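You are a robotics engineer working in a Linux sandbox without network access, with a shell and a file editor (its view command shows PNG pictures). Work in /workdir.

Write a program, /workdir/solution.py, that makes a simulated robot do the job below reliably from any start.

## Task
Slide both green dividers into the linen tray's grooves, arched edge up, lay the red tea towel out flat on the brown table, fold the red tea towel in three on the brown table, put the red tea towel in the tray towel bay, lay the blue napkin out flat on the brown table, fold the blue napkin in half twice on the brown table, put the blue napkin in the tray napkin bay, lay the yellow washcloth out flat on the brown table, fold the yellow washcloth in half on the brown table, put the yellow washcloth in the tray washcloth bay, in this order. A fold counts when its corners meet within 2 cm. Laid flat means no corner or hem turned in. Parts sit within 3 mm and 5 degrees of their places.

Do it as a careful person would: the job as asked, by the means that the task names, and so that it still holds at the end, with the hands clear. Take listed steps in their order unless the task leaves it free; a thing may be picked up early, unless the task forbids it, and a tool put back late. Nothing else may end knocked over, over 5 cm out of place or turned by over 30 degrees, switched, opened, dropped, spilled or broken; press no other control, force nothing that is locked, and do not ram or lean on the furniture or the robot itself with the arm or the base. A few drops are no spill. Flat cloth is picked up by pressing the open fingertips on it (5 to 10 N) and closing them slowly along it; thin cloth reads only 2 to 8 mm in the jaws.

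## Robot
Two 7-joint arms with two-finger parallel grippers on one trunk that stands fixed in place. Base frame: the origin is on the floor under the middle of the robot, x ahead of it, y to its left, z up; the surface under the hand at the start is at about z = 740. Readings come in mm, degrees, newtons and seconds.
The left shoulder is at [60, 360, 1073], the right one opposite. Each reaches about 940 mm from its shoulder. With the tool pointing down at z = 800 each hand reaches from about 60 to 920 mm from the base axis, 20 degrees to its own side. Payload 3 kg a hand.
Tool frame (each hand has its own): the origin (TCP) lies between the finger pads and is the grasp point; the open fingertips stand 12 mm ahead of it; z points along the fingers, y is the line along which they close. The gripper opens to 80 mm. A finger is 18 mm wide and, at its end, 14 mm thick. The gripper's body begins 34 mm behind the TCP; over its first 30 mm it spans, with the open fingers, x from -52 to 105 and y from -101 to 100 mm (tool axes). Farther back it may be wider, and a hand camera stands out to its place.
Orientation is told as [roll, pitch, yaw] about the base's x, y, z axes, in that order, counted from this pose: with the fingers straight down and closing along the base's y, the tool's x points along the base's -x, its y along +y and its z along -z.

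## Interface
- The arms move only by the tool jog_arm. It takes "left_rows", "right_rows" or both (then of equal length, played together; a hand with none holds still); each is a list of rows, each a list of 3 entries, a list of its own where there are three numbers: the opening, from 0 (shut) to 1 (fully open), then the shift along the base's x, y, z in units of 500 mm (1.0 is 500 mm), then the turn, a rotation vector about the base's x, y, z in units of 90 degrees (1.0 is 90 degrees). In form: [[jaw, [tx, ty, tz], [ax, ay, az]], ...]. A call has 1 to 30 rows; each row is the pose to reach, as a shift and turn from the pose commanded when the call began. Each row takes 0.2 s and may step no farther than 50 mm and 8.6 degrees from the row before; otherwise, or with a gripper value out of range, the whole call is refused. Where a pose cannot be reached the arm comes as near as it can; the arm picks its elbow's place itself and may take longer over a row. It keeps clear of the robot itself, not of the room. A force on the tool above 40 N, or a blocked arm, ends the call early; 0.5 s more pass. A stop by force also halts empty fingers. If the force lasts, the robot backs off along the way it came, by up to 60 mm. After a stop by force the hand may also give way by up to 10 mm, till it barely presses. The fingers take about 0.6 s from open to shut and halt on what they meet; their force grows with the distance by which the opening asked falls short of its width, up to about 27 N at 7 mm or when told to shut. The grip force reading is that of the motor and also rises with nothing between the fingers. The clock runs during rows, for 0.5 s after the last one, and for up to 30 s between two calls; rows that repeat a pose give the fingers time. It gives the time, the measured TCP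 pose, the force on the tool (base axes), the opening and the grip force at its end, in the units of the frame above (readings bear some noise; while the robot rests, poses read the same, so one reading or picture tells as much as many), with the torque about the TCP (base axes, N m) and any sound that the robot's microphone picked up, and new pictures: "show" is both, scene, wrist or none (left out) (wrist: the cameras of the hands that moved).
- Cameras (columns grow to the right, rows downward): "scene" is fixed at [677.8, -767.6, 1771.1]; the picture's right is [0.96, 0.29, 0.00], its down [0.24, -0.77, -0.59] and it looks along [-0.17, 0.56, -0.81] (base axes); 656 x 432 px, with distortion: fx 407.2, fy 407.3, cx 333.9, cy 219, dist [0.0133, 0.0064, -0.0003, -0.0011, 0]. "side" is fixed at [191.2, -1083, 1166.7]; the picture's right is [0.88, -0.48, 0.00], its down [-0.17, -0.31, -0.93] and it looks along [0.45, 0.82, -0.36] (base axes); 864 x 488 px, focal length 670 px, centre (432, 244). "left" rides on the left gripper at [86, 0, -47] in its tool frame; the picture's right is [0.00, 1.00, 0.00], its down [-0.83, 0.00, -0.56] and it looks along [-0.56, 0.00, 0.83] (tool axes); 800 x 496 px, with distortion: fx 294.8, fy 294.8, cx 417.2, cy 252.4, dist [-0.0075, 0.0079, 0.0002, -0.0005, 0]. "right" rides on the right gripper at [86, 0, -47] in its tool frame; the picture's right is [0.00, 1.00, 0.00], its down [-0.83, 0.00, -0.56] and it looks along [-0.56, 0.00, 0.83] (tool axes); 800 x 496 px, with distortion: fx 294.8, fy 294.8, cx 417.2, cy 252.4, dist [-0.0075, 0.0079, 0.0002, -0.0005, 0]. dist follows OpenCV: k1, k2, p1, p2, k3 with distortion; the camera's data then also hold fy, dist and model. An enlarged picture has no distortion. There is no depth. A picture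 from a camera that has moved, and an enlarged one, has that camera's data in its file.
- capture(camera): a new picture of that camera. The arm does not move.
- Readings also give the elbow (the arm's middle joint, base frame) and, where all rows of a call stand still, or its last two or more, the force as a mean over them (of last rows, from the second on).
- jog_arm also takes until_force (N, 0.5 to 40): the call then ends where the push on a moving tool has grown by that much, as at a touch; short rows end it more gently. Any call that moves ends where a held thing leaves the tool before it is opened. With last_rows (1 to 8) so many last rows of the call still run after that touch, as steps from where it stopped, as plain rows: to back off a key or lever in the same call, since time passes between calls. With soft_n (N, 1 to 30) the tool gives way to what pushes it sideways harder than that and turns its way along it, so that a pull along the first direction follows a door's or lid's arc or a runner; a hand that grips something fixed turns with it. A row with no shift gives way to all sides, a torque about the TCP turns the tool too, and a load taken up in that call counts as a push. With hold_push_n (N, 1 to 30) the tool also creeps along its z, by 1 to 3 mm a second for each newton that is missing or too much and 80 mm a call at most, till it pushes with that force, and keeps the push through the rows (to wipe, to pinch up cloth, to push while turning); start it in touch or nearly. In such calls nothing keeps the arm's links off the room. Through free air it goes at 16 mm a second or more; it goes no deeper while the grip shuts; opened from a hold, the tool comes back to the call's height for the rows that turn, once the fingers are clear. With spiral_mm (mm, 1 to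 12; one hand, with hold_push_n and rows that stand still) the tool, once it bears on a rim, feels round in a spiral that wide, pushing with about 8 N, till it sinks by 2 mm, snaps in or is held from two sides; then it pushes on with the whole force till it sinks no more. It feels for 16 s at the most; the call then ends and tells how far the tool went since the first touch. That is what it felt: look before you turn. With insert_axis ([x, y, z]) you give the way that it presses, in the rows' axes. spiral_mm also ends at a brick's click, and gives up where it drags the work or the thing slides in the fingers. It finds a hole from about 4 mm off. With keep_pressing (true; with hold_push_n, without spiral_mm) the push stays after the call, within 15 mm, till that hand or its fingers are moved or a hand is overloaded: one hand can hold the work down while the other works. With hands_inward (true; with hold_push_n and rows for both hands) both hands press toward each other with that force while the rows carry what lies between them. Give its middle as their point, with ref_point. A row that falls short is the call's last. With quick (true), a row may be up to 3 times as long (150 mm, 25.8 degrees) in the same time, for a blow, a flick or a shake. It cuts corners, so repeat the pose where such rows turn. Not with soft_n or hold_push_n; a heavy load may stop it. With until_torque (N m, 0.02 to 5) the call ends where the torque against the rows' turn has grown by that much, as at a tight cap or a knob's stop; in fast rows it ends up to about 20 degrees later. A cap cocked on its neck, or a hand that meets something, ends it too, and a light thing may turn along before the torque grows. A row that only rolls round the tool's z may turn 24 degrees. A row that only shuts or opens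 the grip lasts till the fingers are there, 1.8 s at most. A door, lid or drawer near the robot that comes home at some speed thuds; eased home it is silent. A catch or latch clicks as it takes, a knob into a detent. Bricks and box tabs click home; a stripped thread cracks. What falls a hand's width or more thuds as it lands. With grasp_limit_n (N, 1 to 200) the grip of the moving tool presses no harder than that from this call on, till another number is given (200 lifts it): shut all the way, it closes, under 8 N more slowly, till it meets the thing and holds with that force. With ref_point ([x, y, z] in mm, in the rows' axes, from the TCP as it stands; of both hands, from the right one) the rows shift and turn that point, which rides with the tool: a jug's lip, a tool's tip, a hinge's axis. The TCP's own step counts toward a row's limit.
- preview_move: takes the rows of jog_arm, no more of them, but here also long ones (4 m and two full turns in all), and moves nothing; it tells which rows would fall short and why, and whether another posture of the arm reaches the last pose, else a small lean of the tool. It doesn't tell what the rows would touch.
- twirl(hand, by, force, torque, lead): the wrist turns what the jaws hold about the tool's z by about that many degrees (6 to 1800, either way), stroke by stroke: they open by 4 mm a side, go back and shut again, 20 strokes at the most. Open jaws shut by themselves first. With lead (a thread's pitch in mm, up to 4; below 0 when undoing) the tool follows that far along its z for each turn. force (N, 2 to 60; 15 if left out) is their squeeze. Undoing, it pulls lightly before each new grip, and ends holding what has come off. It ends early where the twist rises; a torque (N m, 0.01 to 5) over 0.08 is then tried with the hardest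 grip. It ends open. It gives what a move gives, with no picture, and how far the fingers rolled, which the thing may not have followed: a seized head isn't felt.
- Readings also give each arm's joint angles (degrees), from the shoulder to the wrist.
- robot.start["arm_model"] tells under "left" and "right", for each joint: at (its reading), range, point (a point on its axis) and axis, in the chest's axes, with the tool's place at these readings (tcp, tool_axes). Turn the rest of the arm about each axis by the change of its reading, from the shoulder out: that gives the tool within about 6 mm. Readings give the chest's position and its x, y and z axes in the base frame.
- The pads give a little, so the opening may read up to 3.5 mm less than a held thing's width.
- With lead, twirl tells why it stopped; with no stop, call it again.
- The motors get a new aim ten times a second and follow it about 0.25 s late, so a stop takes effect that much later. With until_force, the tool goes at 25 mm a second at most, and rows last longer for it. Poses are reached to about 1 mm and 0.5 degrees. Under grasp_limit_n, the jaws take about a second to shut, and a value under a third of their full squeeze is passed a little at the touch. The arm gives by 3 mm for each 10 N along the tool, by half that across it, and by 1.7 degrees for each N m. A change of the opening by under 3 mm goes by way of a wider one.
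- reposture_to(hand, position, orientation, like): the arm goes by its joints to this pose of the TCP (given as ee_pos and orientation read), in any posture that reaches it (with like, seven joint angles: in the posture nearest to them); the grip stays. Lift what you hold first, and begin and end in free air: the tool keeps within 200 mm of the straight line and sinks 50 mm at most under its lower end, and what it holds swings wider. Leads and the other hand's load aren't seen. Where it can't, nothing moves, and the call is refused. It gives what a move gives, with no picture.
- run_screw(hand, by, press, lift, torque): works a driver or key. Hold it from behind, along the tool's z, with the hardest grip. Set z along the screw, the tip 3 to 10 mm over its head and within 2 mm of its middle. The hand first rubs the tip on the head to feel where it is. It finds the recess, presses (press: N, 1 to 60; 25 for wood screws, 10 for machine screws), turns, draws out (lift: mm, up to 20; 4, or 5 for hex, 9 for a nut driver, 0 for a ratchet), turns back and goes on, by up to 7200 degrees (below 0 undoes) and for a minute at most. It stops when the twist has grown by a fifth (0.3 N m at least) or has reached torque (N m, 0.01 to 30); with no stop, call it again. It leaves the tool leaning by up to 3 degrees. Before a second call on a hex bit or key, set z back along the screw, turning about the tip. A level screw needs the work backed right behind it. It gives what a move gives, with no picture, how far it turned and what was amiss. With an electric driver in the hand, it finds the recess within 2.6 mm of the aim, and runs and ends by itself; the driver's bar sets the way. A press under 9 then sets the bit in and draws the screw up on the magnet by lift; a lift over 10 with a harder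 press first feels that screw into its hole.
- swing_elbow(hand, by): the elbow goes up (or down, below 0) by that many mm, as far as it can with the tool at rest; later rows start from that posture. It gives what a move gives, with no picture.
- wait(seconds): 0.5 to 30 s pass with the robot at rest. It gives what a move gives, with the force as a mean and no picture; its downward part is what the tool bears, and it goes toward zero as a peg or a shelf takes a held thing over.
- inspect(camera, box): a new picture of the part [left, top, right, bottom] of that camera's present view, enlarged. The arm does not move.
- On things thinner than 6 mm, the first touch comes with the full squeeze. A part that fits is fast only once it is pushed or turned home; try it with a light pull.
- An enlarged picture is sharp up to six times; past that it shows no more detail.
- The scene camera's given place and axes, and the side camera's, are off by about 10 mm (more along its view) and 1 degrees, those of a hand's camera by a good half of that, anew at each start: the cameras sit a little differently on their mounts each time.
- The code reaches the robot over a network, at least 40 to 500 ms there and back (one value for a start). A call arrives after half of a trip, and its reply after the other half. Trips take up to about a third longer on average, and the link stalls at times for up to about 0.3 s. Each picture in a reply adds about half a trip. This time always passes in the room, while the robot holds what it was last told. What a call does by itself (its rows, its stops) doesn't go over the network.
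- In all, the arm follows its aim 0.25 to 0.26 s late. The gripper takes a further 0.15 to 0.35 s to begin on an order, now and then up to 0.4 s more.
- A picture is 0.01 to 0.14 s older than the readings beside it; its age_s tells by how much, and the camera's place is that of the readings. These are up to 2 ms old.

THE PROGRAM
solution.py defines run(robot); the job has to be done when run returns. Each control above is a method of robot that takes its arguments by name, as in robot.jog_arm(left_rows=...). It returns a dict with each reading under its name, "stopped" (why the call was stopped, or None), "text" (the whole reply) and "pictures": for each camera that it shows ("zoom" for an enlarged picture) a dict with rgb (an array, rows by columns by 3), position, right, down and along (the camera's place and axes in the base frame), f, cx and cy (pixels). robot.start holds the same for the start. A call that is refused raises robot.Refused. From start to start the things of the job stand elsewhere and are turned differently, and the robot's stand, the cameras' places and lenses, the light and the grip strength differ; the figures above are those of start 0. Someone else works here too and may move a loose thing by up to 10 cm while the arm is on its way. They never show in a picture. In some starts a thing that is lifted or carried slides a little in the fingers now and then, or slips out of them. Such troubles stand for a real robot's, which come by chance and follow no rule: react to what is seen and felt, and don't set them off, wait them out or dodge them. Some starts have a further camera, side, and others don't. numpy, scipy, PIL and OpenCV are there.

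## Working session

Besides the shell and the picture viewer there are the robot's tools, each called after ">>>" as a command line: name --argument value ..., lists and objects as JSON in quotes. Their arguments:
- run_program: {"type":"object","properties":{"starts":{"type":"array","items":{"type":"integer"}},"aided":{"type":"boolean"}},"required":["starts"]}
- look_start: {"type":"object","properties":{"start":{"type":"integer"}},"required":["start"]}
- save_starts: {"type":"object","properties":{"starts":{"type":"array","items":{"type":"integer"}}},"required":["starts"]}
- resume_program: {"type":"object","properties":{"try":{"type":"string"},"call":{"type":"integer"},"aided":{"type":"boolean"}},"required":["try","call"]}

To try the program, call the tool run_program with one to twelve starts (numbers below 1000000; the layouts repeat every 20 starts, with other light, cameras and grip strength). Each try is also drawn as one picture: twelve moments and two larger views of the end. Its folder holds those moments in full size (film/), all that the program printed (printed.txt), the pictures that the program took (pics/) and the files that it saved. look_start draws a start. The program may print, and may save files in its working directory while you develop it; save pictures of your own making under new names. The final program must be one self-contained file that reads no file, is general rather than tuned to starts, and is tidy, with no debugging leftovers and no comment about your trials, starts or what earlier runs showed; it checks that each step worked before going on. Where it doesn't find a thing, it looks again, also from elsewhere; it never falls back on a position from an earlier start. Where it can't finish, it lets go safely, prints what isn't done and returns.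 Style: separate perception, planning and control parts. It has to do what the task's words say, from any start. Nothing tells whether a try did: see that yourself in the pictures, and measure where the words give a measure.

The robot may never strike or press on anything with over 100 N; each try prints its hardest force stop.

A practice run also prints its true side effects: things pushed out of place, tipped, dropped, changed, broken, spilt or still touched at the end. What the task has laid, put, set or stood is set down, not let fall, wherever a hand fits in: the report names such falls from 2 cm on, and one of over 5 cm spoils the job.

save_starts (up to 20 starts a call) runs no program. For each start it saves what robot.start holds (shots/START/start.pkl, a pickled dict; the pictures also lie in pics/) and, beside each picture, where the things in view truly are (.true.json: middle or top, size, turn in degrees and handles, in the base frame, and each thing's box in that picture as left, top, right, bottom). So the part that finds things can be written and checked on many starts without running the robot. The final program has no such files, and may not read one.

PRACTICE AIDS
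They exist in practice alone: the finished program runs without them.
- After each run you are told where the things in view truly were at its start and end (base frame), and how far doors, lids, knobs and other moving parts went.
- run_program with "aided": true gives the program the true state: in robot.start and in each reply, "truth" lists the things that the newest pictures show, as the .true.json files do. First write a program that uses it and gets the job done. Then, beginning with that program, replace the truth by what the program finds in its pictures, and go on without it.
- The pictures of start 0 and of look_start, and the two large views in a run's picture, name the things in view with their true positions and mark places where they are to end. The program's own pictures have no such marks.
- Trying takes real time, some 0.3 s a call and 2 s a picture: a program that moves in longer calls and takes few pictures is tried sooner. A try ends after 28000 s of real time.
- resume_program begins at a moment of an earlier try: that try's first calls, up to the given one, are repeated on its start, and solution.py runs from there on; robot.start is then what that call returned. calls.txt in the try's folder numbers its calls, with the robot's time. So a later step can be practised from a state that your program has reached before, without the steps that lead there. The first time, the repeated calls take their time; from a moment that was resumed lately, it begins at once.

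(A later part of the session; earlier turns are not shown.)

View /workdir/v/a.png

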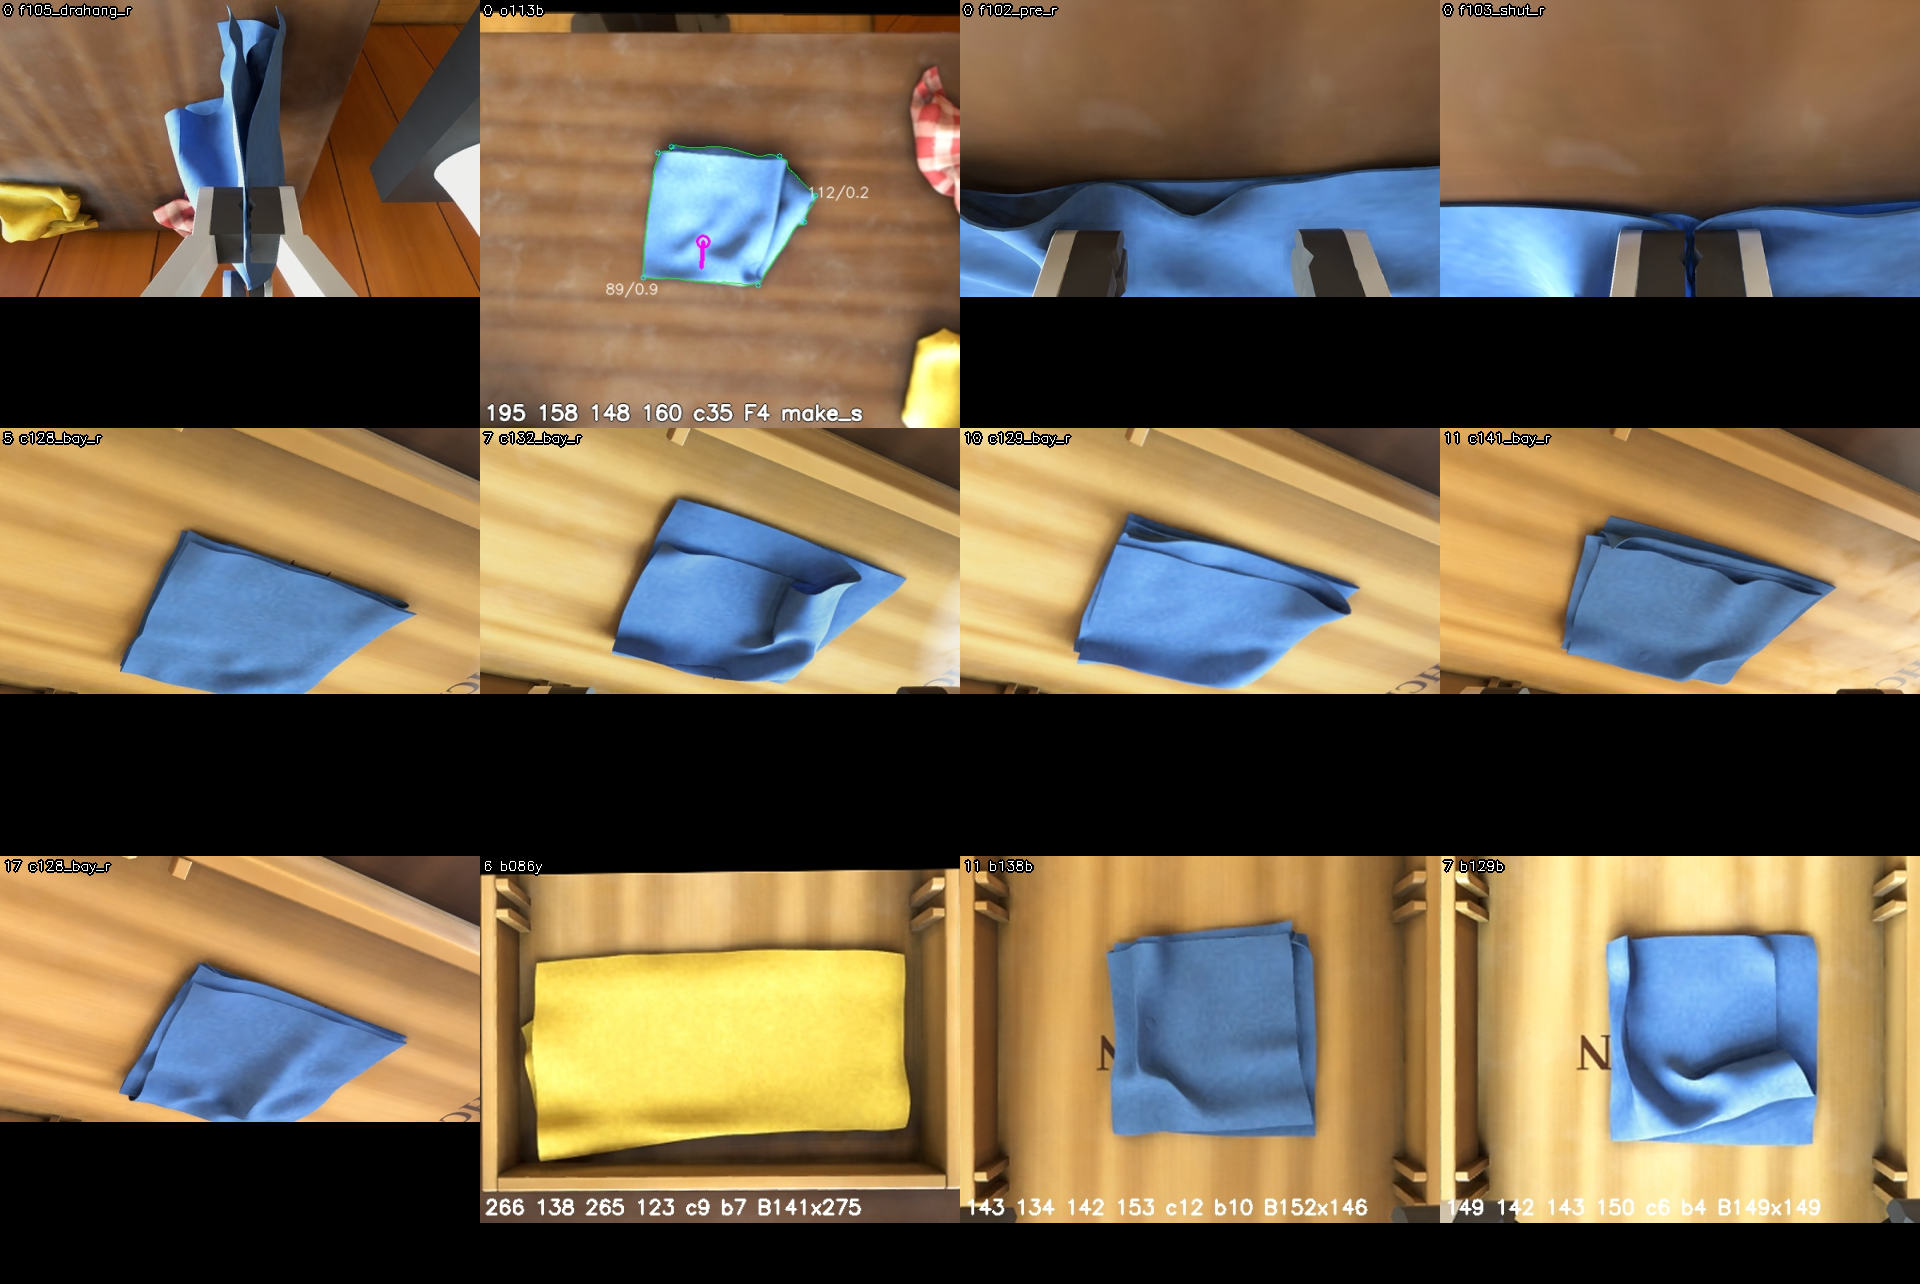

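View /workdir/v/b.png

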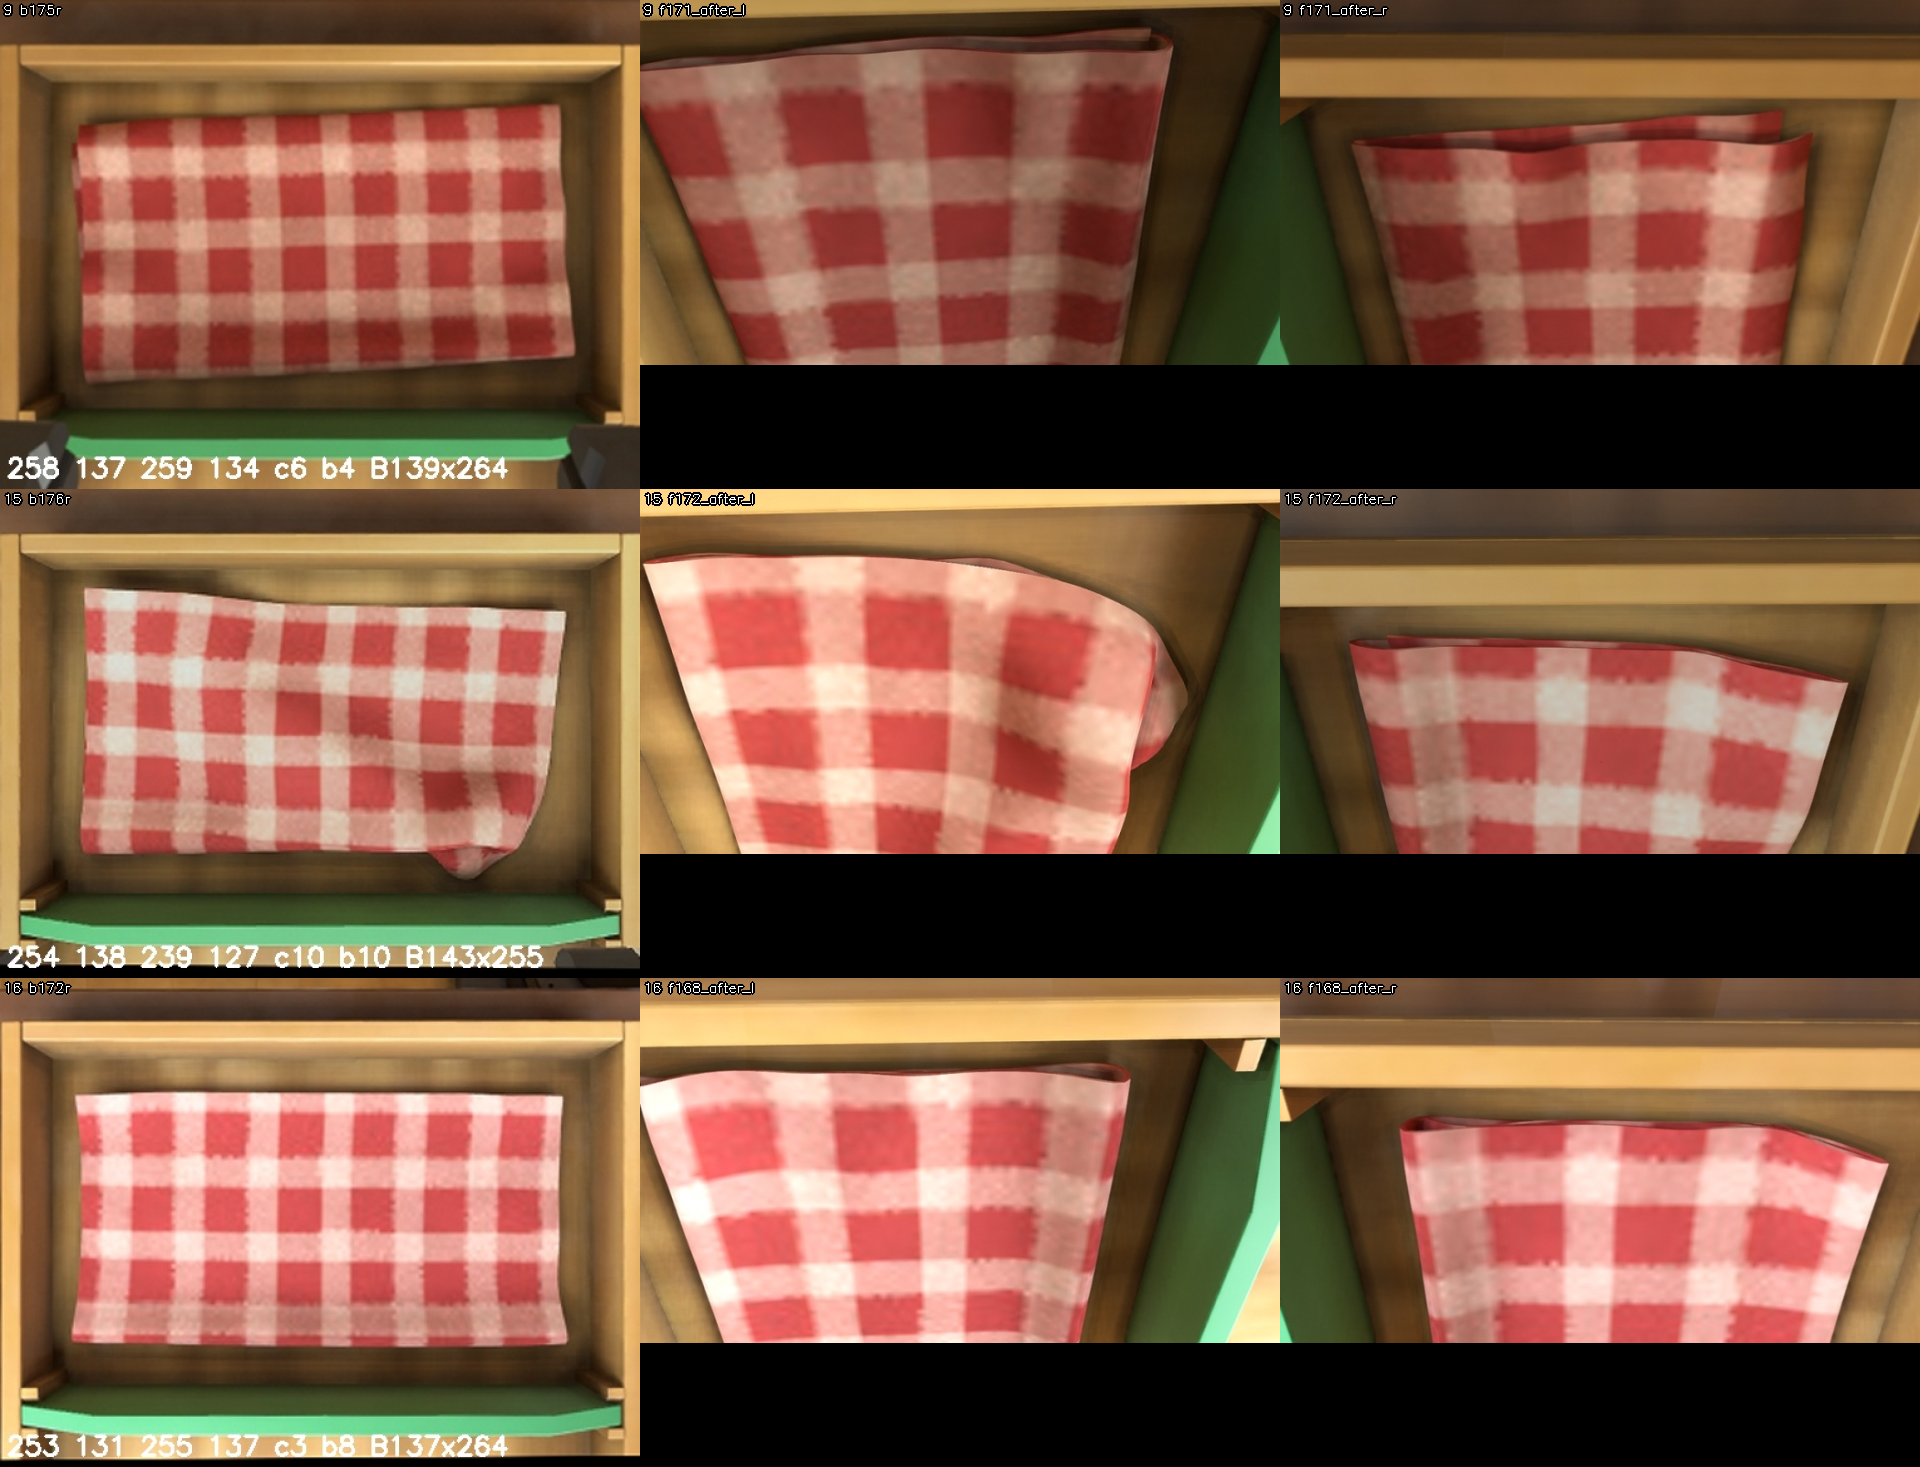

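```bash
cd /workdir; cut -c1-200 runs/034_start19/log.txt | head -150 | awk 'NR>8' | cut -c1-170 | head -110; echo; tail -12 runs/034_start4/log.txt | cut -c1-260; grep -a -n -i "stop" runs/034_start9/log.txt | cut -c1-300; grep -a -n "\[16[0-9]\]" runs/034_start16/log.txt | cut -c1-330
```

```text
[8] view_tray<look_at_groove t=24.2  r:[709.1,-478.4,967.8][-0.3,24.2,179.6] F[-0.2  0.3  0. ] w80.1 g0.0 J[-14,18,4,119,10,19,-199] E[232,-398,1348]
[9] inspect view_tray<look_at_groove
    TRAY (array([ 624.7, -479.1]), np.float64(-0.09))
[10] fly<find_loose t=26.6 hand posi orie like  l:[380.1,428.1,1078.2][-0.1,0.0,0.0] F[-0.6 -0.2  0.3] w80.3 g0.0 J[4,-42,-15,155,-11,67,-2] E[-89,394,1359] r:[758.5,-60.
[11] find_loose<fit_both t=27.6  r:[756.9,-61.1,1028.6][-0.3,32.2,179.8] F[0.1 0.2 1. ] w80.1 g0.1 J[25,27,-1,96,-25,28,-136] E[259,-271,1318]
[12] capture find_loose<fit_both
[13] fly<measure t=29.6 hand posi orie like  l:[380.2,428.0,1078.2][-0.1,0.0,0.0] F[ 0.1 -0.2  0.1] w80.3 g0.0 J[4,-42,-15,155,-11,67,-2] E[-89,394,1359] r:[692.1,-76.5,9
[14] measure<find_loose t=30.6  r:[692.8,-76.9,960.4][0.1,32.0,153.5] F[ 1.   0.1 -0.1] w80.1 g0.1 J[27,26,1,105,-45,38,-93] E[249,-261,1322]
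[15] inspect measure<find_loose
[16] fly<measure t=32.4 hand posi orie like  l:[380.2,428.0,1078.2][-0.1,0.0,0.0] F[-0.4 -0.3 -0.8] w80.3 g0.1 J[4,-42,-15,155,-11,67,-2] E[-89,394,1359] r:[762.5,-111.5,
[17] measure<find_loose t=33.4  r:[762.4,-111.3,984.2][0.2,10.0,153.8] F[-0.7  0.  -0.5] w80.1 g0.1 J[22,36,-1,80,-8,57,-129] E[296,-268,1277]
[18] inspect measure<find_loose
    DIV [ 712.6 -118.3  769.7] yaw -26.4 arch [ 1.7 -1.5 57.3]
    DIV [ 755.6 -139.1  768.7] yaw -26.3 arch [ 1.  -0.4 57.3]
[19] grip<take t=38.1  r:[712.2,-119.8,825.3][-0.1,-0.5,63.6] F[0.4 0.3 0.1] w29.7 g0.1 J[29,44,-11,92,11,45,-50] E[308,-236,1245]
[20] settle<grip t=39.1  r:[711.6,-118.8,825.3][-0.1,-0.5,63.6] F[ 0.2  0.6 -0.4] w29.7 g0.2 J[29,44,-11,92,11,45,-50] E[309,-237,1246]
[21] grip<take t=41.7 unti  r:[712.6,-118.0,780.8][-0.1,-0.5,63.6] F[-0.3  0.2  0.1] w29.7 g0.0 J[28,49,-9,90,11,41,-50] E[322,-235,1218]
[22] grip<take t=43.3  r:[712.7,-118.0,780.9][-0.1,-0.5,63.6] F[0.5 0.9 1.1] w10.1 g28.2 J[28,49,-9,90,11,41,-50] E[322,-235,1218]
[23] lift<take t=44.9  r:[714.2,-117.7,858.4][-0.1,-0.5,63.6] F[ 0.6 -0.3 -0.4] w10.1 g27.9 J[30,41,-12,92,11,48,-50] E[297,-240,1257]
[24] insert<fit_both t=47.5  r:[720.1,-478.7,832.9][-0.1,-2.8,89.3] F[ 0.7  0.2 -1.4] w10.1 g28.6 J[-3,39,-8,98,12,44,-107] E[322,-386,1265]
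[25] settle<insert t=48.5  r:[723.4,-477.8,835.9][0.1,-3.2,89.8] F[-0.4  0.4 -1.3] w10.1 g27.7 J[-4,40,-8,97,12,45,-108] E[326,-390,1266]
[26] settle<insert t=49.5  r:[723.0,-478.4,836.4][-0.1,-2.9,90.2] F[ 0.5  0.  -0.4] w10.1 g27.9 J[-4,40,-8,97,11,45,-108] E[322,-387,1265]
[27] insert<fit_both t=52.1 soft  r:[723.0,-479.5,817.3][0.0,0.1,90.1] F[ 0.1 -0.9  0.3] w10.1 g27.7 J[-2,42,-9,97,9,42,-106] E[330,-383,1256]
[28] push_down<insert t=55.2 hold inse soft  r:[723.5,-479.6,783.7][-0.1,-0.1,90.1] F[-3.4 -1.1  9.7] w10.1 g28.1 J[-3,45,-8,96,10,39,-106] E[341,-386,1236]
[29] let_go<insert t=57.1  r:[723.5,-479.7,783.7][0.0,-0.1,90.1] F[-0.1 -0.7  0.4] w29.9 g0.0 J[-3,45,-8,96,10,39,-106] E[341,-386,1236]
[30] let_go<insert t=58.0  r:[719.2,-478.4,869.8][0.0,-0.1,90.2] F[-0.1 -0.3 -0.9] w29.9 g0.1 J[-2,35,-9,99,7,46,-105] E[309,-382,1284]
[31] fly<view_tray t=61.1 hand posi orie like  l:[380.4,428.0,1078.1][-0.1,0.0,0.0] F[0.2 0.7 0.3] w80.3 g0.1 J[4,-42,-15,155,-11,67,-2] E[-89,394,1359] r:[709.1,-479.1,9
[32] view_tray<look_at_groove t=62.7  r:[708.9,-480.0,968.0][-0.3,23.9,179.7] F[ 0.9 -0.4 -0.4] w79.7 g0.1 J[-13,18,3,119,11,20,-200] E[230,-396,1350]
[33] inspect view_tray<look_at_groove
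    TRAY (array([ 624.4, -480.9]), np.float64(-0.1))
[34] fly<measure t=64.3 hand posi orie like  l:[380.5,428.0,1078.1][-0.1,0.0,0.0] F[-0.4  0.   0.6] w80.3 g0.0 J[4,-42,-15,155,-11,67,-2] E[-89,394,1359] r:[761.5,-480.7,
[35] measure<look_at_groove t=65.3  r:[761.3,-481.9,985.0][-0.3,9.9,180.0] F[ 0.6 -0.2 -0.9] w79.7 g0.0 J[-10,28,0,94,3,48,-192] E[278,-398,1311]
[36] inspect measure<look_at_groove
    DIV [ 721.9 -479.5  772.2] yaw 0.1 arch [ 1.5  0.2 57.3]
[37] fly<view_tray t=71.0 hand posi orie like  l:[380.5,427.9,1078.1][-0.1,0.0,0.0] F[ 0.4 -0.1  0. ] w80.3 g0.0 J[4,-42,-15,155,-11,67,-2] E[-89,394,1359] r:[565.6,-480.
[38] view_tray<look_at_groove t=72.0  r:[564.4,-480.5,960.4][0.3,32.1,0.5] F[-0.2  0.2  0.4] w79.7 g0.0 J[-11,21,-1,104,-6,86,-10] E[247,-396,1339]
[39] inspect view_tray<look_at_groove
    TRAY (array([ 624.6, -479.7]), np.float64(-0.15))
[40] fly<find_loose t=75.9 hand posi orie like  l:[380.5,428.0,1078.0][-0.1,0.0,0.0] F[-0.1  1.2 -0.1] w80.3 g0.1 J[4,-42,-15,155,-11,67,-2] E[-89,394,1359] r:[718.7,-138
[41] find_loose<fit_both t=76.9  r:[719.7,-139.6,1031.2][0.0,32.0,179.9] F[ 0.4 -0.6 -0.2] w79.7 g0.1 J[16,17,2,112,-28,22,-139] E[224,-309,1351]
[42] capture find_loose<fit_both
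[43] fly<measure t=78.9 hand posi orie like  l:[380.4,428.0,1078.1][-0.1,0.0,0.0] F[ 0.2  0.3 -0.3] w80.3 g0.1 J[4,-42,-15,155,-11,67,-2] E[-89,394,1359] r:[721.1,-121.0,
[44] measure<find_loose t=79.9  r:[721.1,-121.0,960.2][-0.1,32.1,153.4] F[ 0.1 -0.1 -0.8] w79.7 g0.1 J[23,26,0,105,-44,35,-97] E[259,-277,1319]
[45] inspect measure<find_loose
[46] fly<measure t=81.7 hand posi orie like  l:[380.6,428.0,1078.0][-0.1,0.0,0.0] F[-0.6  0.1 -0.2] w80.3 g0.1 J[4,-42,-15,155,-11,67,-2] E[-89,394,1359] r:[791.1,-156.3,
[47] measure<find_loose t=82.6  r:[791.0,-156.4,984.5][0.0,10.1,153.5] F[ 0.  -0.2 -0.6] w79.7 g0.2 J[17,39,0,76,-8,58,-133] E[312,-281,1267]
[48] inspect measure<find_loose
    DIV [ 755.1 -138.6  769.2] yaw -26.5 arch [ 1.9 -0.6 57.3]
[49] grip<take t=87.3  r:[755.6,-139.2,822.6][-0.1,0.3,63.3] F[ 0.1  0.6 -0.5] w29.9 g0.1 J[26,50,-10,80,10,51,-51] E[334,-247,1209]
[50] settle<grip t=88.3  r:[755.5,-139.2,824.0][-0.1,0.3,63.3] F[-0.5  0.2  0.3] w29.9 g0.1 J[26,50,-10,80,10,51,-51] E[333,-248,1211]
[51] grip<take t=90.8 unti  r:[753.8,-137.8,779.1][0.0,0.3,63.8] F[-0.4 -0.2  0.1] w29.9 g0.0 J[25,55,-9,78,10,48,-51] E[346,-247,1188]
[52] grip<take t=92.7  r:[753.9,-137.8,779.4][0.0,0.3,63.8] F[-1.5 -0.2  0.1] w10.0 g28.2 J[25,55,-9,79,10,47,-51] E[339,-241,1190]
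[53] lift<take t=94.2  r:[752.8,-138.8,858.8][0.0,0.4,63.8] F[-1.2  0.9 -0.5] w10.0 g28.2 J[25,46,-10,81,9,53,-51] E[324,-250,1229]
[54] insert<fit_both t=97.5 STOP in row 11 (right hand): the held thing left the tool; the commanded pose is now the measured r:[527.2,-478.9,839.9][0.2,-3.0,89.6] F[ 0.3
[55] still_held<insert t=98.5  r:[525.9,-477.6,897.9][0.2,-3.0,89.6] F[ 0.3 -0.1 -0.3] w0.3 g22.0 J[2,6,-16,140,8,35,-110] E[171,-384,1380]
[56] fly<view_tray t=101.7 hand posi orie like  l:[380.7,427.9,1077.9][-0.1,0.0,0.0] F[ 1.4 -0.2  0.6] w80.3 g0.1 J[4,-42,-15,155,-11,67,-2] E[-89,394,1359] r:[565.2,-479
[57] view_tray<look_at_groove t=102.7  r:[565.1,-479.5,960.1][0.1,31.9,0.0] F[-0.2  0.  -0.8] w79.9 g0.1 J[-10,21,-1,104,-6,86,-9] E[248,-396,1336]
[58] inspect view_tray<look_at_groove
    TRAY (array([ 624.3, -478.5]), np.float64(-0.12))
[59] fly<find_loose t=108.3 hand posi orie like  l:[380.5,427.7,1078.0][-0.1,0.0,0.0] F[ 0.1 -0.3  0.4] w80.3 g0.1 J[4,-42,-15,155,-11,67,-2] E[-89,394,1359] r:[491.2,-47
[60] find_loose<fit_both t=109.3  r:[490.2,-478.6,1030.0][0.0,32.0,-179.9] F[-0.9  0.1 -0.1] w79.9 g0.0 J[0,-25,-17,162,10,11,-206] E[-2,-385,1391]
[61] capture find_loose<fit_both
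[62] fly<measure t=115.0 hand posi orie like  l:[380.6,427.9,1077.9][-0.1,0.0,0.0] F[0.1 0.4 0.2] w80.3 g0.1 J[4,-42,-15,155,-11,67,-2] E[-89,394,1359] r:[599.6,-429.3,96
[63] measure<find_loose t=116.0  r:[599.8,-429.5,959.4][-0.5,32.1,-5.3] F[0.3 0.8 0.1] w79.9 g0.0 J[-6,26,-1,97,-1,89,-2] E[272,-385,1320]
[64] inspect measure<find_loose
[65] fly<measure t=121.2 hand posi orie like  l:[380.6,427.8,1078.0][-0.1,0.0,0.0] F[ 0.4 -0.7  0.4] w80.3 g0.0 J[4,-42,-15,155,-11,67,-2] E[-89,394,1359] r:[599.3,-429.0
[66] measure<find_loose t=122.2  r:[600.8,-429.1,984.3][0.3,10.1,175.0] F[ 1.2  0.1 -0.1] w79.9 g0.1 J[-15,2,7,133,0,35,-182] E[150,-371,1387]
[67] inspect measure<find_loose
    DIV [ 557.7 -437.7  794.2] yaw -4.5 arch [-0.6 -9.2 56.5]
[68] grip<take t=126.5  r:[555.6,-437.7,848.7][0.1,-9.3,85.4] F[ 0.6 -0.5  0.2] w30.2 g0.2 J[-14,15,4,136,16,31,-110] E[219,-396,1354]
[69] settle<grip t=127.6  r:[557.7,-439.6,849.0][0.2,-9.3,85.4] F[-0.9  1.  -0.7] w30.2 g0.1 J[-14,16,4,135,16,31,-110] E[222,-395,1357]
[70] grip<take t=130.1 unti  r:[557.8,-440.7,803.5][-0.5,-9.2,85.5] F[ 0.5 -0.5 -0.2] w30.2 g0.0 J[-15,22,5,135,18,24,-112] E[249,-405,1334]
[71] grip<take t=131.7  r:[557.9,-440.8,803.6][-0.5,-9.2,86.0] F[-0.6  1.2  0.1] w10.0 g27.9 J[-15,22,5,135,18,24,-112] E[250,-404,1333]
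[72] lift<take t=133.3  r:[558.9,-441.6,880.9][-0.4,-9.2,86.0] F[ 0.1  0.1 -0.9] w10.0 g27.7 J[-15,12,4,136,15,34,-109] E[200,-393,1367]
[73] insert<fit_both t=134.7  r:[526.0,-481.2,835.0][-0.1,-2.7,89.8] F[-0.7 -0.5 -0.8] w10.0 g27.9 J[-16,15,1,140,6,26,-110] E[216,-401,1360]
[74] settle<insert t=135.7  r:[526.6,-479.3,834.4][0.2,-3.2,89.8] F[-0.1 -0.8 -0.8] w10.0 g28.0 J[-16,15,1,140,6,26,-110] E[217,-404,1357]
[75] settle<insert t=136.7  r:[525.8,-479.9,835.3][-0.1,-2.7,89.8] F[ 0.  -0.6 -0.8] w10.0 g28.2 J[-16,15,1,141,6,25,-110] E[214,-406,1358]
[76] insert<fit_both t=139.5 soft  r:[526.7,-481.5,816.5][0.1,-0.3,89.9] F[ 1.2 -3.2  2.7] w10.0 g28.0 J[-14,18,-1,140,2,22,-106] E[231,-402,1348]
[77] push_down<insert t=142.7 hold inse soft  r:[526.5,-483.8,799.6][0.1,-0.3,89.9] F[ 0.4 -3.5  3.5] w10.0 g27.8 J[-14,20,-1,140,2,20,-106] E[243,-406,1338]
[78] insert<fit_both t=144.3  r:[525.8,-483.4,867.8][0.2,0.2,89.9] F[-1.4 -0.3 -1.4] w10.0 g28.3 J[-13,10,-2,141,0,29,-105] E[193,-392,1371]
[79] set_down<insert t=147.1 STOP in row 12 (right hand): the held thing left the tool; the commanded pose is now the measured r:[460.2,-31.4,881.2][0.3,0.6,89.9] F[ 1.7 
[80] still_held<set_down t=148.1  r:[458.4,-35.5,942.1][0.3,0.5,89.8] F[-0.2  0.5  0.4] w0.0 g21.1 J[18,5,22,133,-3,42,-48] E[151,-300,1382]
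[81] fly<view_tray t=150.7 hand posi orie like  l:[380.7,427.7,1078.1][-0.1,0.0,0.0] F[-0.3 -0.6 -0.2] w80.3 g0.0 J[4,-42,-15,155,-11,67,-2] E[-93,392,1360] r:[565.7,-477
[82] view_tray<look_at_groove t=152.4  r:[565.4,-479.8,960.3][0.0,32.1,0.0] F[0.4 0.4 0. ] w79.8 g0.0 J[-9,21,-2,104,-5,86,-10] E[251,-394,1338]
[83] inspect view_tray<look_at_groove
    TRAY (array([ 624.6, -478.4]), np.float64(-0.15))
[84] fly<find_loose t=155.6 hand posi orie like  l:[380.8,427.6,1078.1][-0.1,0.0,0.0] F[0.7 0.1 0.1] w80.3 g0.1 J[4,-42,-15,155,-11,67,-2] E[-91,389,1361] r:[423.7,-31.0,
[85] find_loose<fit_both t=156.6  r:[423.6,-31.1,1029.2][-0.4,31.9,-179.9] F[-0.1  0.5 -0.1] w79.8 g0.1 J[43,-14,2,147,-45,31,-99] E[60,-354,1399]
[86] capture find_loose<fit_both
[87] fly<measure t=160.2 hand posi orie like  l:[380.8,427.6,1078.1][-0.1,0.0,0.0] F[-0.6  0.8 -0.7] w80.3 g0.0 J[4,-42,-15,155,-11,67,-2] E[-91,394,1360] r:[529.1,-224.5
[88] measure<find_loose t=161.1  r:[529.1,-224.4,959.8][0.2,32.0,-0.4] F[-0.2 -0.5  0.1] w79.8 g0.0 J[13,16,0,112,7,83,11] E[222,-320,1354]
[89] inspect measure<find_loose
[90] fly<measure t=166.1 hand posi orie like  l:[380.8,427.7,1078.1][-0.1,0.0,0.0] F[-0.7  0.9  0. ] w80.3 g0.0 J[4,-42,-15,155,-11,67,-2] E[-91,394,1360] r:[529.2,-224.3
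[91] measure<find_loose t=167.0  r:[529.2,-224.3,983.8][0.1,9.9,179.5] F[ 0.  -0.5 -0.3] w79.8 g0.1 J[16,-7,0,144,-5,34,-159] E[101,-347,1396]
[92] inspect measure<find_loose
    DIV [ 489.5 -205.7  789.7] yaw -1.1 arch [ 0.1 10.4 56.3]
[93] grip<take t=171.1  r:[490.0,-204.7,846.5][-0.1,10.8,89.1] F[0.4 0.7 0.6] w30.6 g0.0 J[14,11,7,142,-22,32,-49] E[195,-312,1368]
[94] settle<grip t=172.3  r:[489.0,-203.2,845.7][-0.1,10.8,89.0] F[ 0.6 -0.4 -0.6] w30.6 g0.0 J[14,11,7,142,-22,32,-49] E[198,-315,1366]
[95] grip<take t=174.9 unti  r:[489.0,-204.9,797.2][-0.2,10.1,88.9] F[-0.7 -0.6 -0.1] w30.6 g0.2 J[15,19,5,141,-26,26,-45] E[234,-306,1347]
[96] grip<take t=176.5  r:[489.0,-204.9,797.3][-0.1,10.1,89.0] F[0.3 1.1 0.6] w9.8 g27.6 J[15,19,5,141,-26,26,-45] E[234,-306,1347]
[97] lift<take t=178.3  r:[489.5,-204.2,880.0][-0.1,10.1,89.0] F[ 0.2  0.3 -1.1] w9.8 g28.1 J[13,6,9,143,-18,36,-53] E[167,-322,1378]
[98] insert<fit_both t=180.5  r:[525.8,-478.9,830.8][0.4,-3.1,89.5] F[-0.1 -0.1 -0.4] w9.8 g27.9 J[-15,16,0,140,7,26,-110] E[219,-401,1355]
[99] settle<insert t=181.6  r:[526.3,-478.2,832.0][-0.1,-3.4,90.0] F[ 0.8 -0.1 -1. ] w9.8 g28.5 J[-15,15,1,140,7,25,-111] E[216,-402,1355]
[100] settle<insert t=182.6  r:[526.4,-478.3,832.9][-0.1,-3.4,90.0] F[-0.1 -0.5  0. ] w9.8 g27.7 J[-15,15,1,140,7,25,-111] E[215,-401,1358]
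[101] insert<fit_both t=185.2 soft  r:[526.1,-479.0,813.8][-0.1,-0.7,89.9] F[ 0.7 -1.8 -1.1] w9.8 g27.8 J[-12,18,-2,140,3,22,-107] E[230,-399,1351]
[102] push_down<insert t=188.4 hold inse soft  r:[526.3,-480.9,797.9][-0.1,-1.6,90.0] F[-2.3 -1.9  6.8] w9.8 g28.2 J[-14,21,0,140,5,20,-109] E[242,-405,1338]
[103] insert<fit_both t=190.0  r:[526.3,-481.0,866.0][0.0,-1.6,89.6] F[ 0.1  0.  -1. ] w9.8 g27.8 J[-14,10,-1,141,3,29,-107] E[194,-393,1370]
[104] set_down<insert t=193.0  r:[454.7,-18.6,828.0][0.2,-0.4,90.2] F[ 0.5  0.  -0.3] w9.8 g28.4 J[22,21,17,133,-12,27,-41] E[224,-266,1338]
[105] set_down<insert t=195.6 unti  r:[456.0,-21.6,781.1][0.1,0.4,89.9] F[ 0.4 -0.5  1.8] w9.8 g28.3 J[25,28,13,131,-17,23,-37] E[252,-248,1313]
[106] push_down<set_down t=198.0 hold inse  r:[455.8,-21.6,775.3][0.1,0.4,89.9] F[0.2 0.4 1. ] w9.8 g28.0 J[26,29,13,131,-17,22,-37] E[256,-247,1312]

[84] let_go<spread t=270.6  l:[621.1,388.8,883.9][-0.2,0.3,-89.3] F[0.  0.8 0.1] w56.2 g0.0 J[8,18,-11,125,5,38,-96] E[238,350,1347] r:[620.4,153.5,883.9][-0.1,0.1,90.3] F[-0.7  0.4 -0.2] w56.4 g0.0 J[33,52,14,68,-13,61,-42] E[298,-179,1204]
[85] fly<clear_for t=274.1 hand posi orie like  l:[621.0,388.7,883.8][-0.2,0.3,-89.3] F[-0.9 -1.4  0.3] w56.2 g0.1 J[8,18,-11,125,5,38,-96] E[238,350,1347] r:[399.7,-380.0,1049.5][0.0,0.1,59.8] F[-0.6 -0.5 -0.1] w56.4 g0.0 J[-3,-36,-1,156,-1,60,-63] E[-64,-355
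[86] fly<view_of t=277.6 hand posi orie like  l:[555.9,269.2,1162.6][0.1,23.9,0.0] F[ 0.2  0.5 -0.2] w56.2 g0.1 J[12,6,-3,95,4,103,9] E[169,340,1380] r:[399.9,-379.8,1049.6][0.0,0.2,59.8] F[-0.7 -0.1 -0.6] w56.4 g0.0 J[-2,-36,-1,156,-1,60,-63] E[-61,-356,1374]
[87] view_of<look t=279.4  l:[557.1,269.5,1162.4][0.1,24.0,-0.1] F[-0.3  0.9  0.9] w79.9 g0.0 J[12,6,-3,95,4,103,8] E[173,340,1380]
[88] inspect view_of<look
   LOOK yellow area 1.013 sides [249, 264, 259, 271] cut [ 3. 10.  0.  4.] bulge 12 at [465.8 261.3]
NOTE FLAT yellow 248 263 259 271 c9 b12 B274x262 t=279
[89] fly<view_of t=281.3 hand posi orie like  l:[547.4,260.9,1162.1][0.1,24.0,-0.1] F[ 0.3 -0.4  0. ] w79.9 g0.1 J[12,4,-3,97,4,102,10] E[163,341,1382] r:[400.2,-379.8,1049.5][0.0,0.2,59.8] F[ 0.6 -0.4  0.2] w56.4 g0.1 J[-2,-36,-1,156,-1,60,-63] E[-61,-356,137
[90] view_of<look t=282.6  l:[547.4,261.1,1162.2][0.1,24.0,-0.1] F[ 0.4 -0.1  0.4] w79.9 g0.2 J[12,4,-3,97,4,102,10] E[163,341,1382]
[91] inspect view_of<look
   LOOK yellow area 1.016 sides [252, 264, 258, 271] cut [4. 8. 0. 4.] bulge 12 at [465.6 261.4]
NOTE far 251 263 257 271 c7 b11 B275x262
127:[108] spread<open_out t=259.2 unti STOP in row 2 (left hand): the force on the tool changed by as much as was asked; the commanded p l:[398.1,256.8,1180.5][-0.4,-0.3,-90.4] F[-0.5 -3.7 -0.5] w3.1 g16.8 J[21,-37,-3,138,-1,80,-72] E[-58,407,1373] r:[399.3,23.7,1181.9][0.0,0.3,89.9] F[-0.2  4.   0.
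191:[163] press<press t=429.9 hold inse STOP in row 6 (left hand): the force on the tool passed its limit at 40 N (the readings are from  l:[486.0,262.2,754.6][3.0,-0.2,-90.2] F[ 0.  -0.6  1.9] w45.9 g0.0 J[12,24,0,148,-6,5,-73] E[261,316,1326] r:[485.6,22.2,754.7][-2.9,-0.3,89.9] F[-0.5 -0.1  1.8] 
188:[160] shut_on<pinch t=429.5  l:[479.4,248.9,764.0][2.8,0.1,-89.8] F[1.1 0.6 0.1] w41.5 g0.0 J[14,22,0,149,-6,6,-70] E[251,311,1333] r:[477.3,8.2,764.9][-3.0,0.0,89.8] F[-0.4  0.4  0.4] w41.6 g0.1 J[41,33,0,125,-6,20,-43] E[244,-202,1295]
189:[161] press<press t=442.1 hold inse  l:[499.1,248.7,754.9][5.5,-0.1,-89.9] F[-2.7 -0.1 11.5] w4.0 g35.2 J[16,26,-2,146,-7,3,-69] E[265,307,1322] r:[498.8,9.8,755.1][-5.4,-0.4,90.1] F[-0.5 -0.8 11.6] w3.5 g34.9 J[41,36,-1,122,-8,18,-42] E[251,-193,1280]
191:[162] carry<lay_in t=445.1  l:[563.0,249.7,962.6][-0.2,0.1,-90.0] F[ 0.2 -2.1  0.1] w3.9 g35.1 J[6,3,6,132,-1,45,-77] E[158,340,1385] r:[562.8,5.0,962.0][0.2,0.4,89.8] F[ 0.2  2.1 -0.1] w3.4 g35.0 J[31,20,6,109,-3,52,-52] E[210,-261,1341]
193:[163] carry<lay_in t=451.5  l:[548.7,-359.4,965.2][14.8,-21.2,-92.9] F[ 0.9 -3.  -0.1] w3.9 g35.2 J[49,59,13,52,-13,45,-29] E[249,115,1166] r:[549.5,-604.8,966.2][0.3,0.2,90.1] F[-0.5  3.  -0.3] w3.4 g35.4 J[-7,8,-20,126,3,47,-119] E[176,-400,1374]
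195:[164] carry<lay_in t=456.4  l:[395.6,-357.8,775.7][1.8,-3.4,-90.1] F[ 0.7 -1.3  0.3] w3.9 g35.1 J[58,69,12,55,-14,54,-20] E[216,78,1112] r:[395.1,-602.9,774.5][0.2,0.0,90.1] F[-0.6  2.   1.8] w3.4 g34.9 J[-18,20,-13,151,22,11,-142] E[226,-432,1341]
197:[165] back_off<lay_in t=459.8  l:[377.9,-357.3,777.2][1.8,-3.8,-90.0] F[ 3.2 -0.8  2. ] w39.3 g0.0 J[59,66,12,60,-14,51,-18] E[209,75,1130] r:[378.3,-603.8,776.0][0.3,0.1,90.1] F[ 2.3 -0.8  3. ] w39.8 g0.2 J[-20,18,-13,153,22,10,-144] E[219,-436,1351]
199:[166] back_off<lay_in t=462.5  l:[366.9,-356.3,825.3][1.7,-3.8,-89.9] F[0.7 0.7 0.4] w20.3 g0.1 J[59,59,13,66,-14,53,-17] E[207,81,1170] r:[365.8,-603.2,822.1][0.2,0.0,90.2] F[-0.2 -0.2  0.3] w19.4 g0.0 J[-14,8,-22,157,10,16,-136] E[167,-419,1375]
200:[167] back_off<lay_in t=464.5  l:[366.4,-356.1,903.2][1.7,-3.5,-89.9] F[0.2 0.1 0.3] w55.9 g0.1 J[58,52,14,66,-13,59,-18] E[204,96,1204] r:[369.4,-602.5,904.0][0.2,0.0,90.2] F[ 0.1 -0.4 -0.5] w55.5 g0.1 J[-13,-9,-26,157,-8,32,-123] E[76,-399,1397]
201:[168] EXP<run t=466.6  l:[432.8,-376.5,901.3][4.5,-8.9,-90.3] F[0.4 0.3 0.8] w55.9 g0.0 J[57,62,13,51,-13,59,-22] E[220,87,1152] r:[432.9,-587.5,899.9][0.0,-0.1,90.1] F[-0.4  0.1  0.1] w55.5 g0.2 J[-9,-1,-23,149,-1,32,-121] E[125,-402,1390]
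202:[169] fly<clear_for t=472.4 hand posi orie like  l:[330.6,469.6,1120.4][0.0,-0.1,-90.0] F[ 0.6  0.2 -0.9] w55.9 g0.1 J[-23,-50,1,154,1,76,-113] E[-111,284,1337] r:[432.9,-587.5,899.9][0.0,-0.1,90.1] F[-0.2  0.1 -0.1] w55.5 g0.0 J[-9,-1,-23,149,-1,32,-121] E[125,-402,1390]
```

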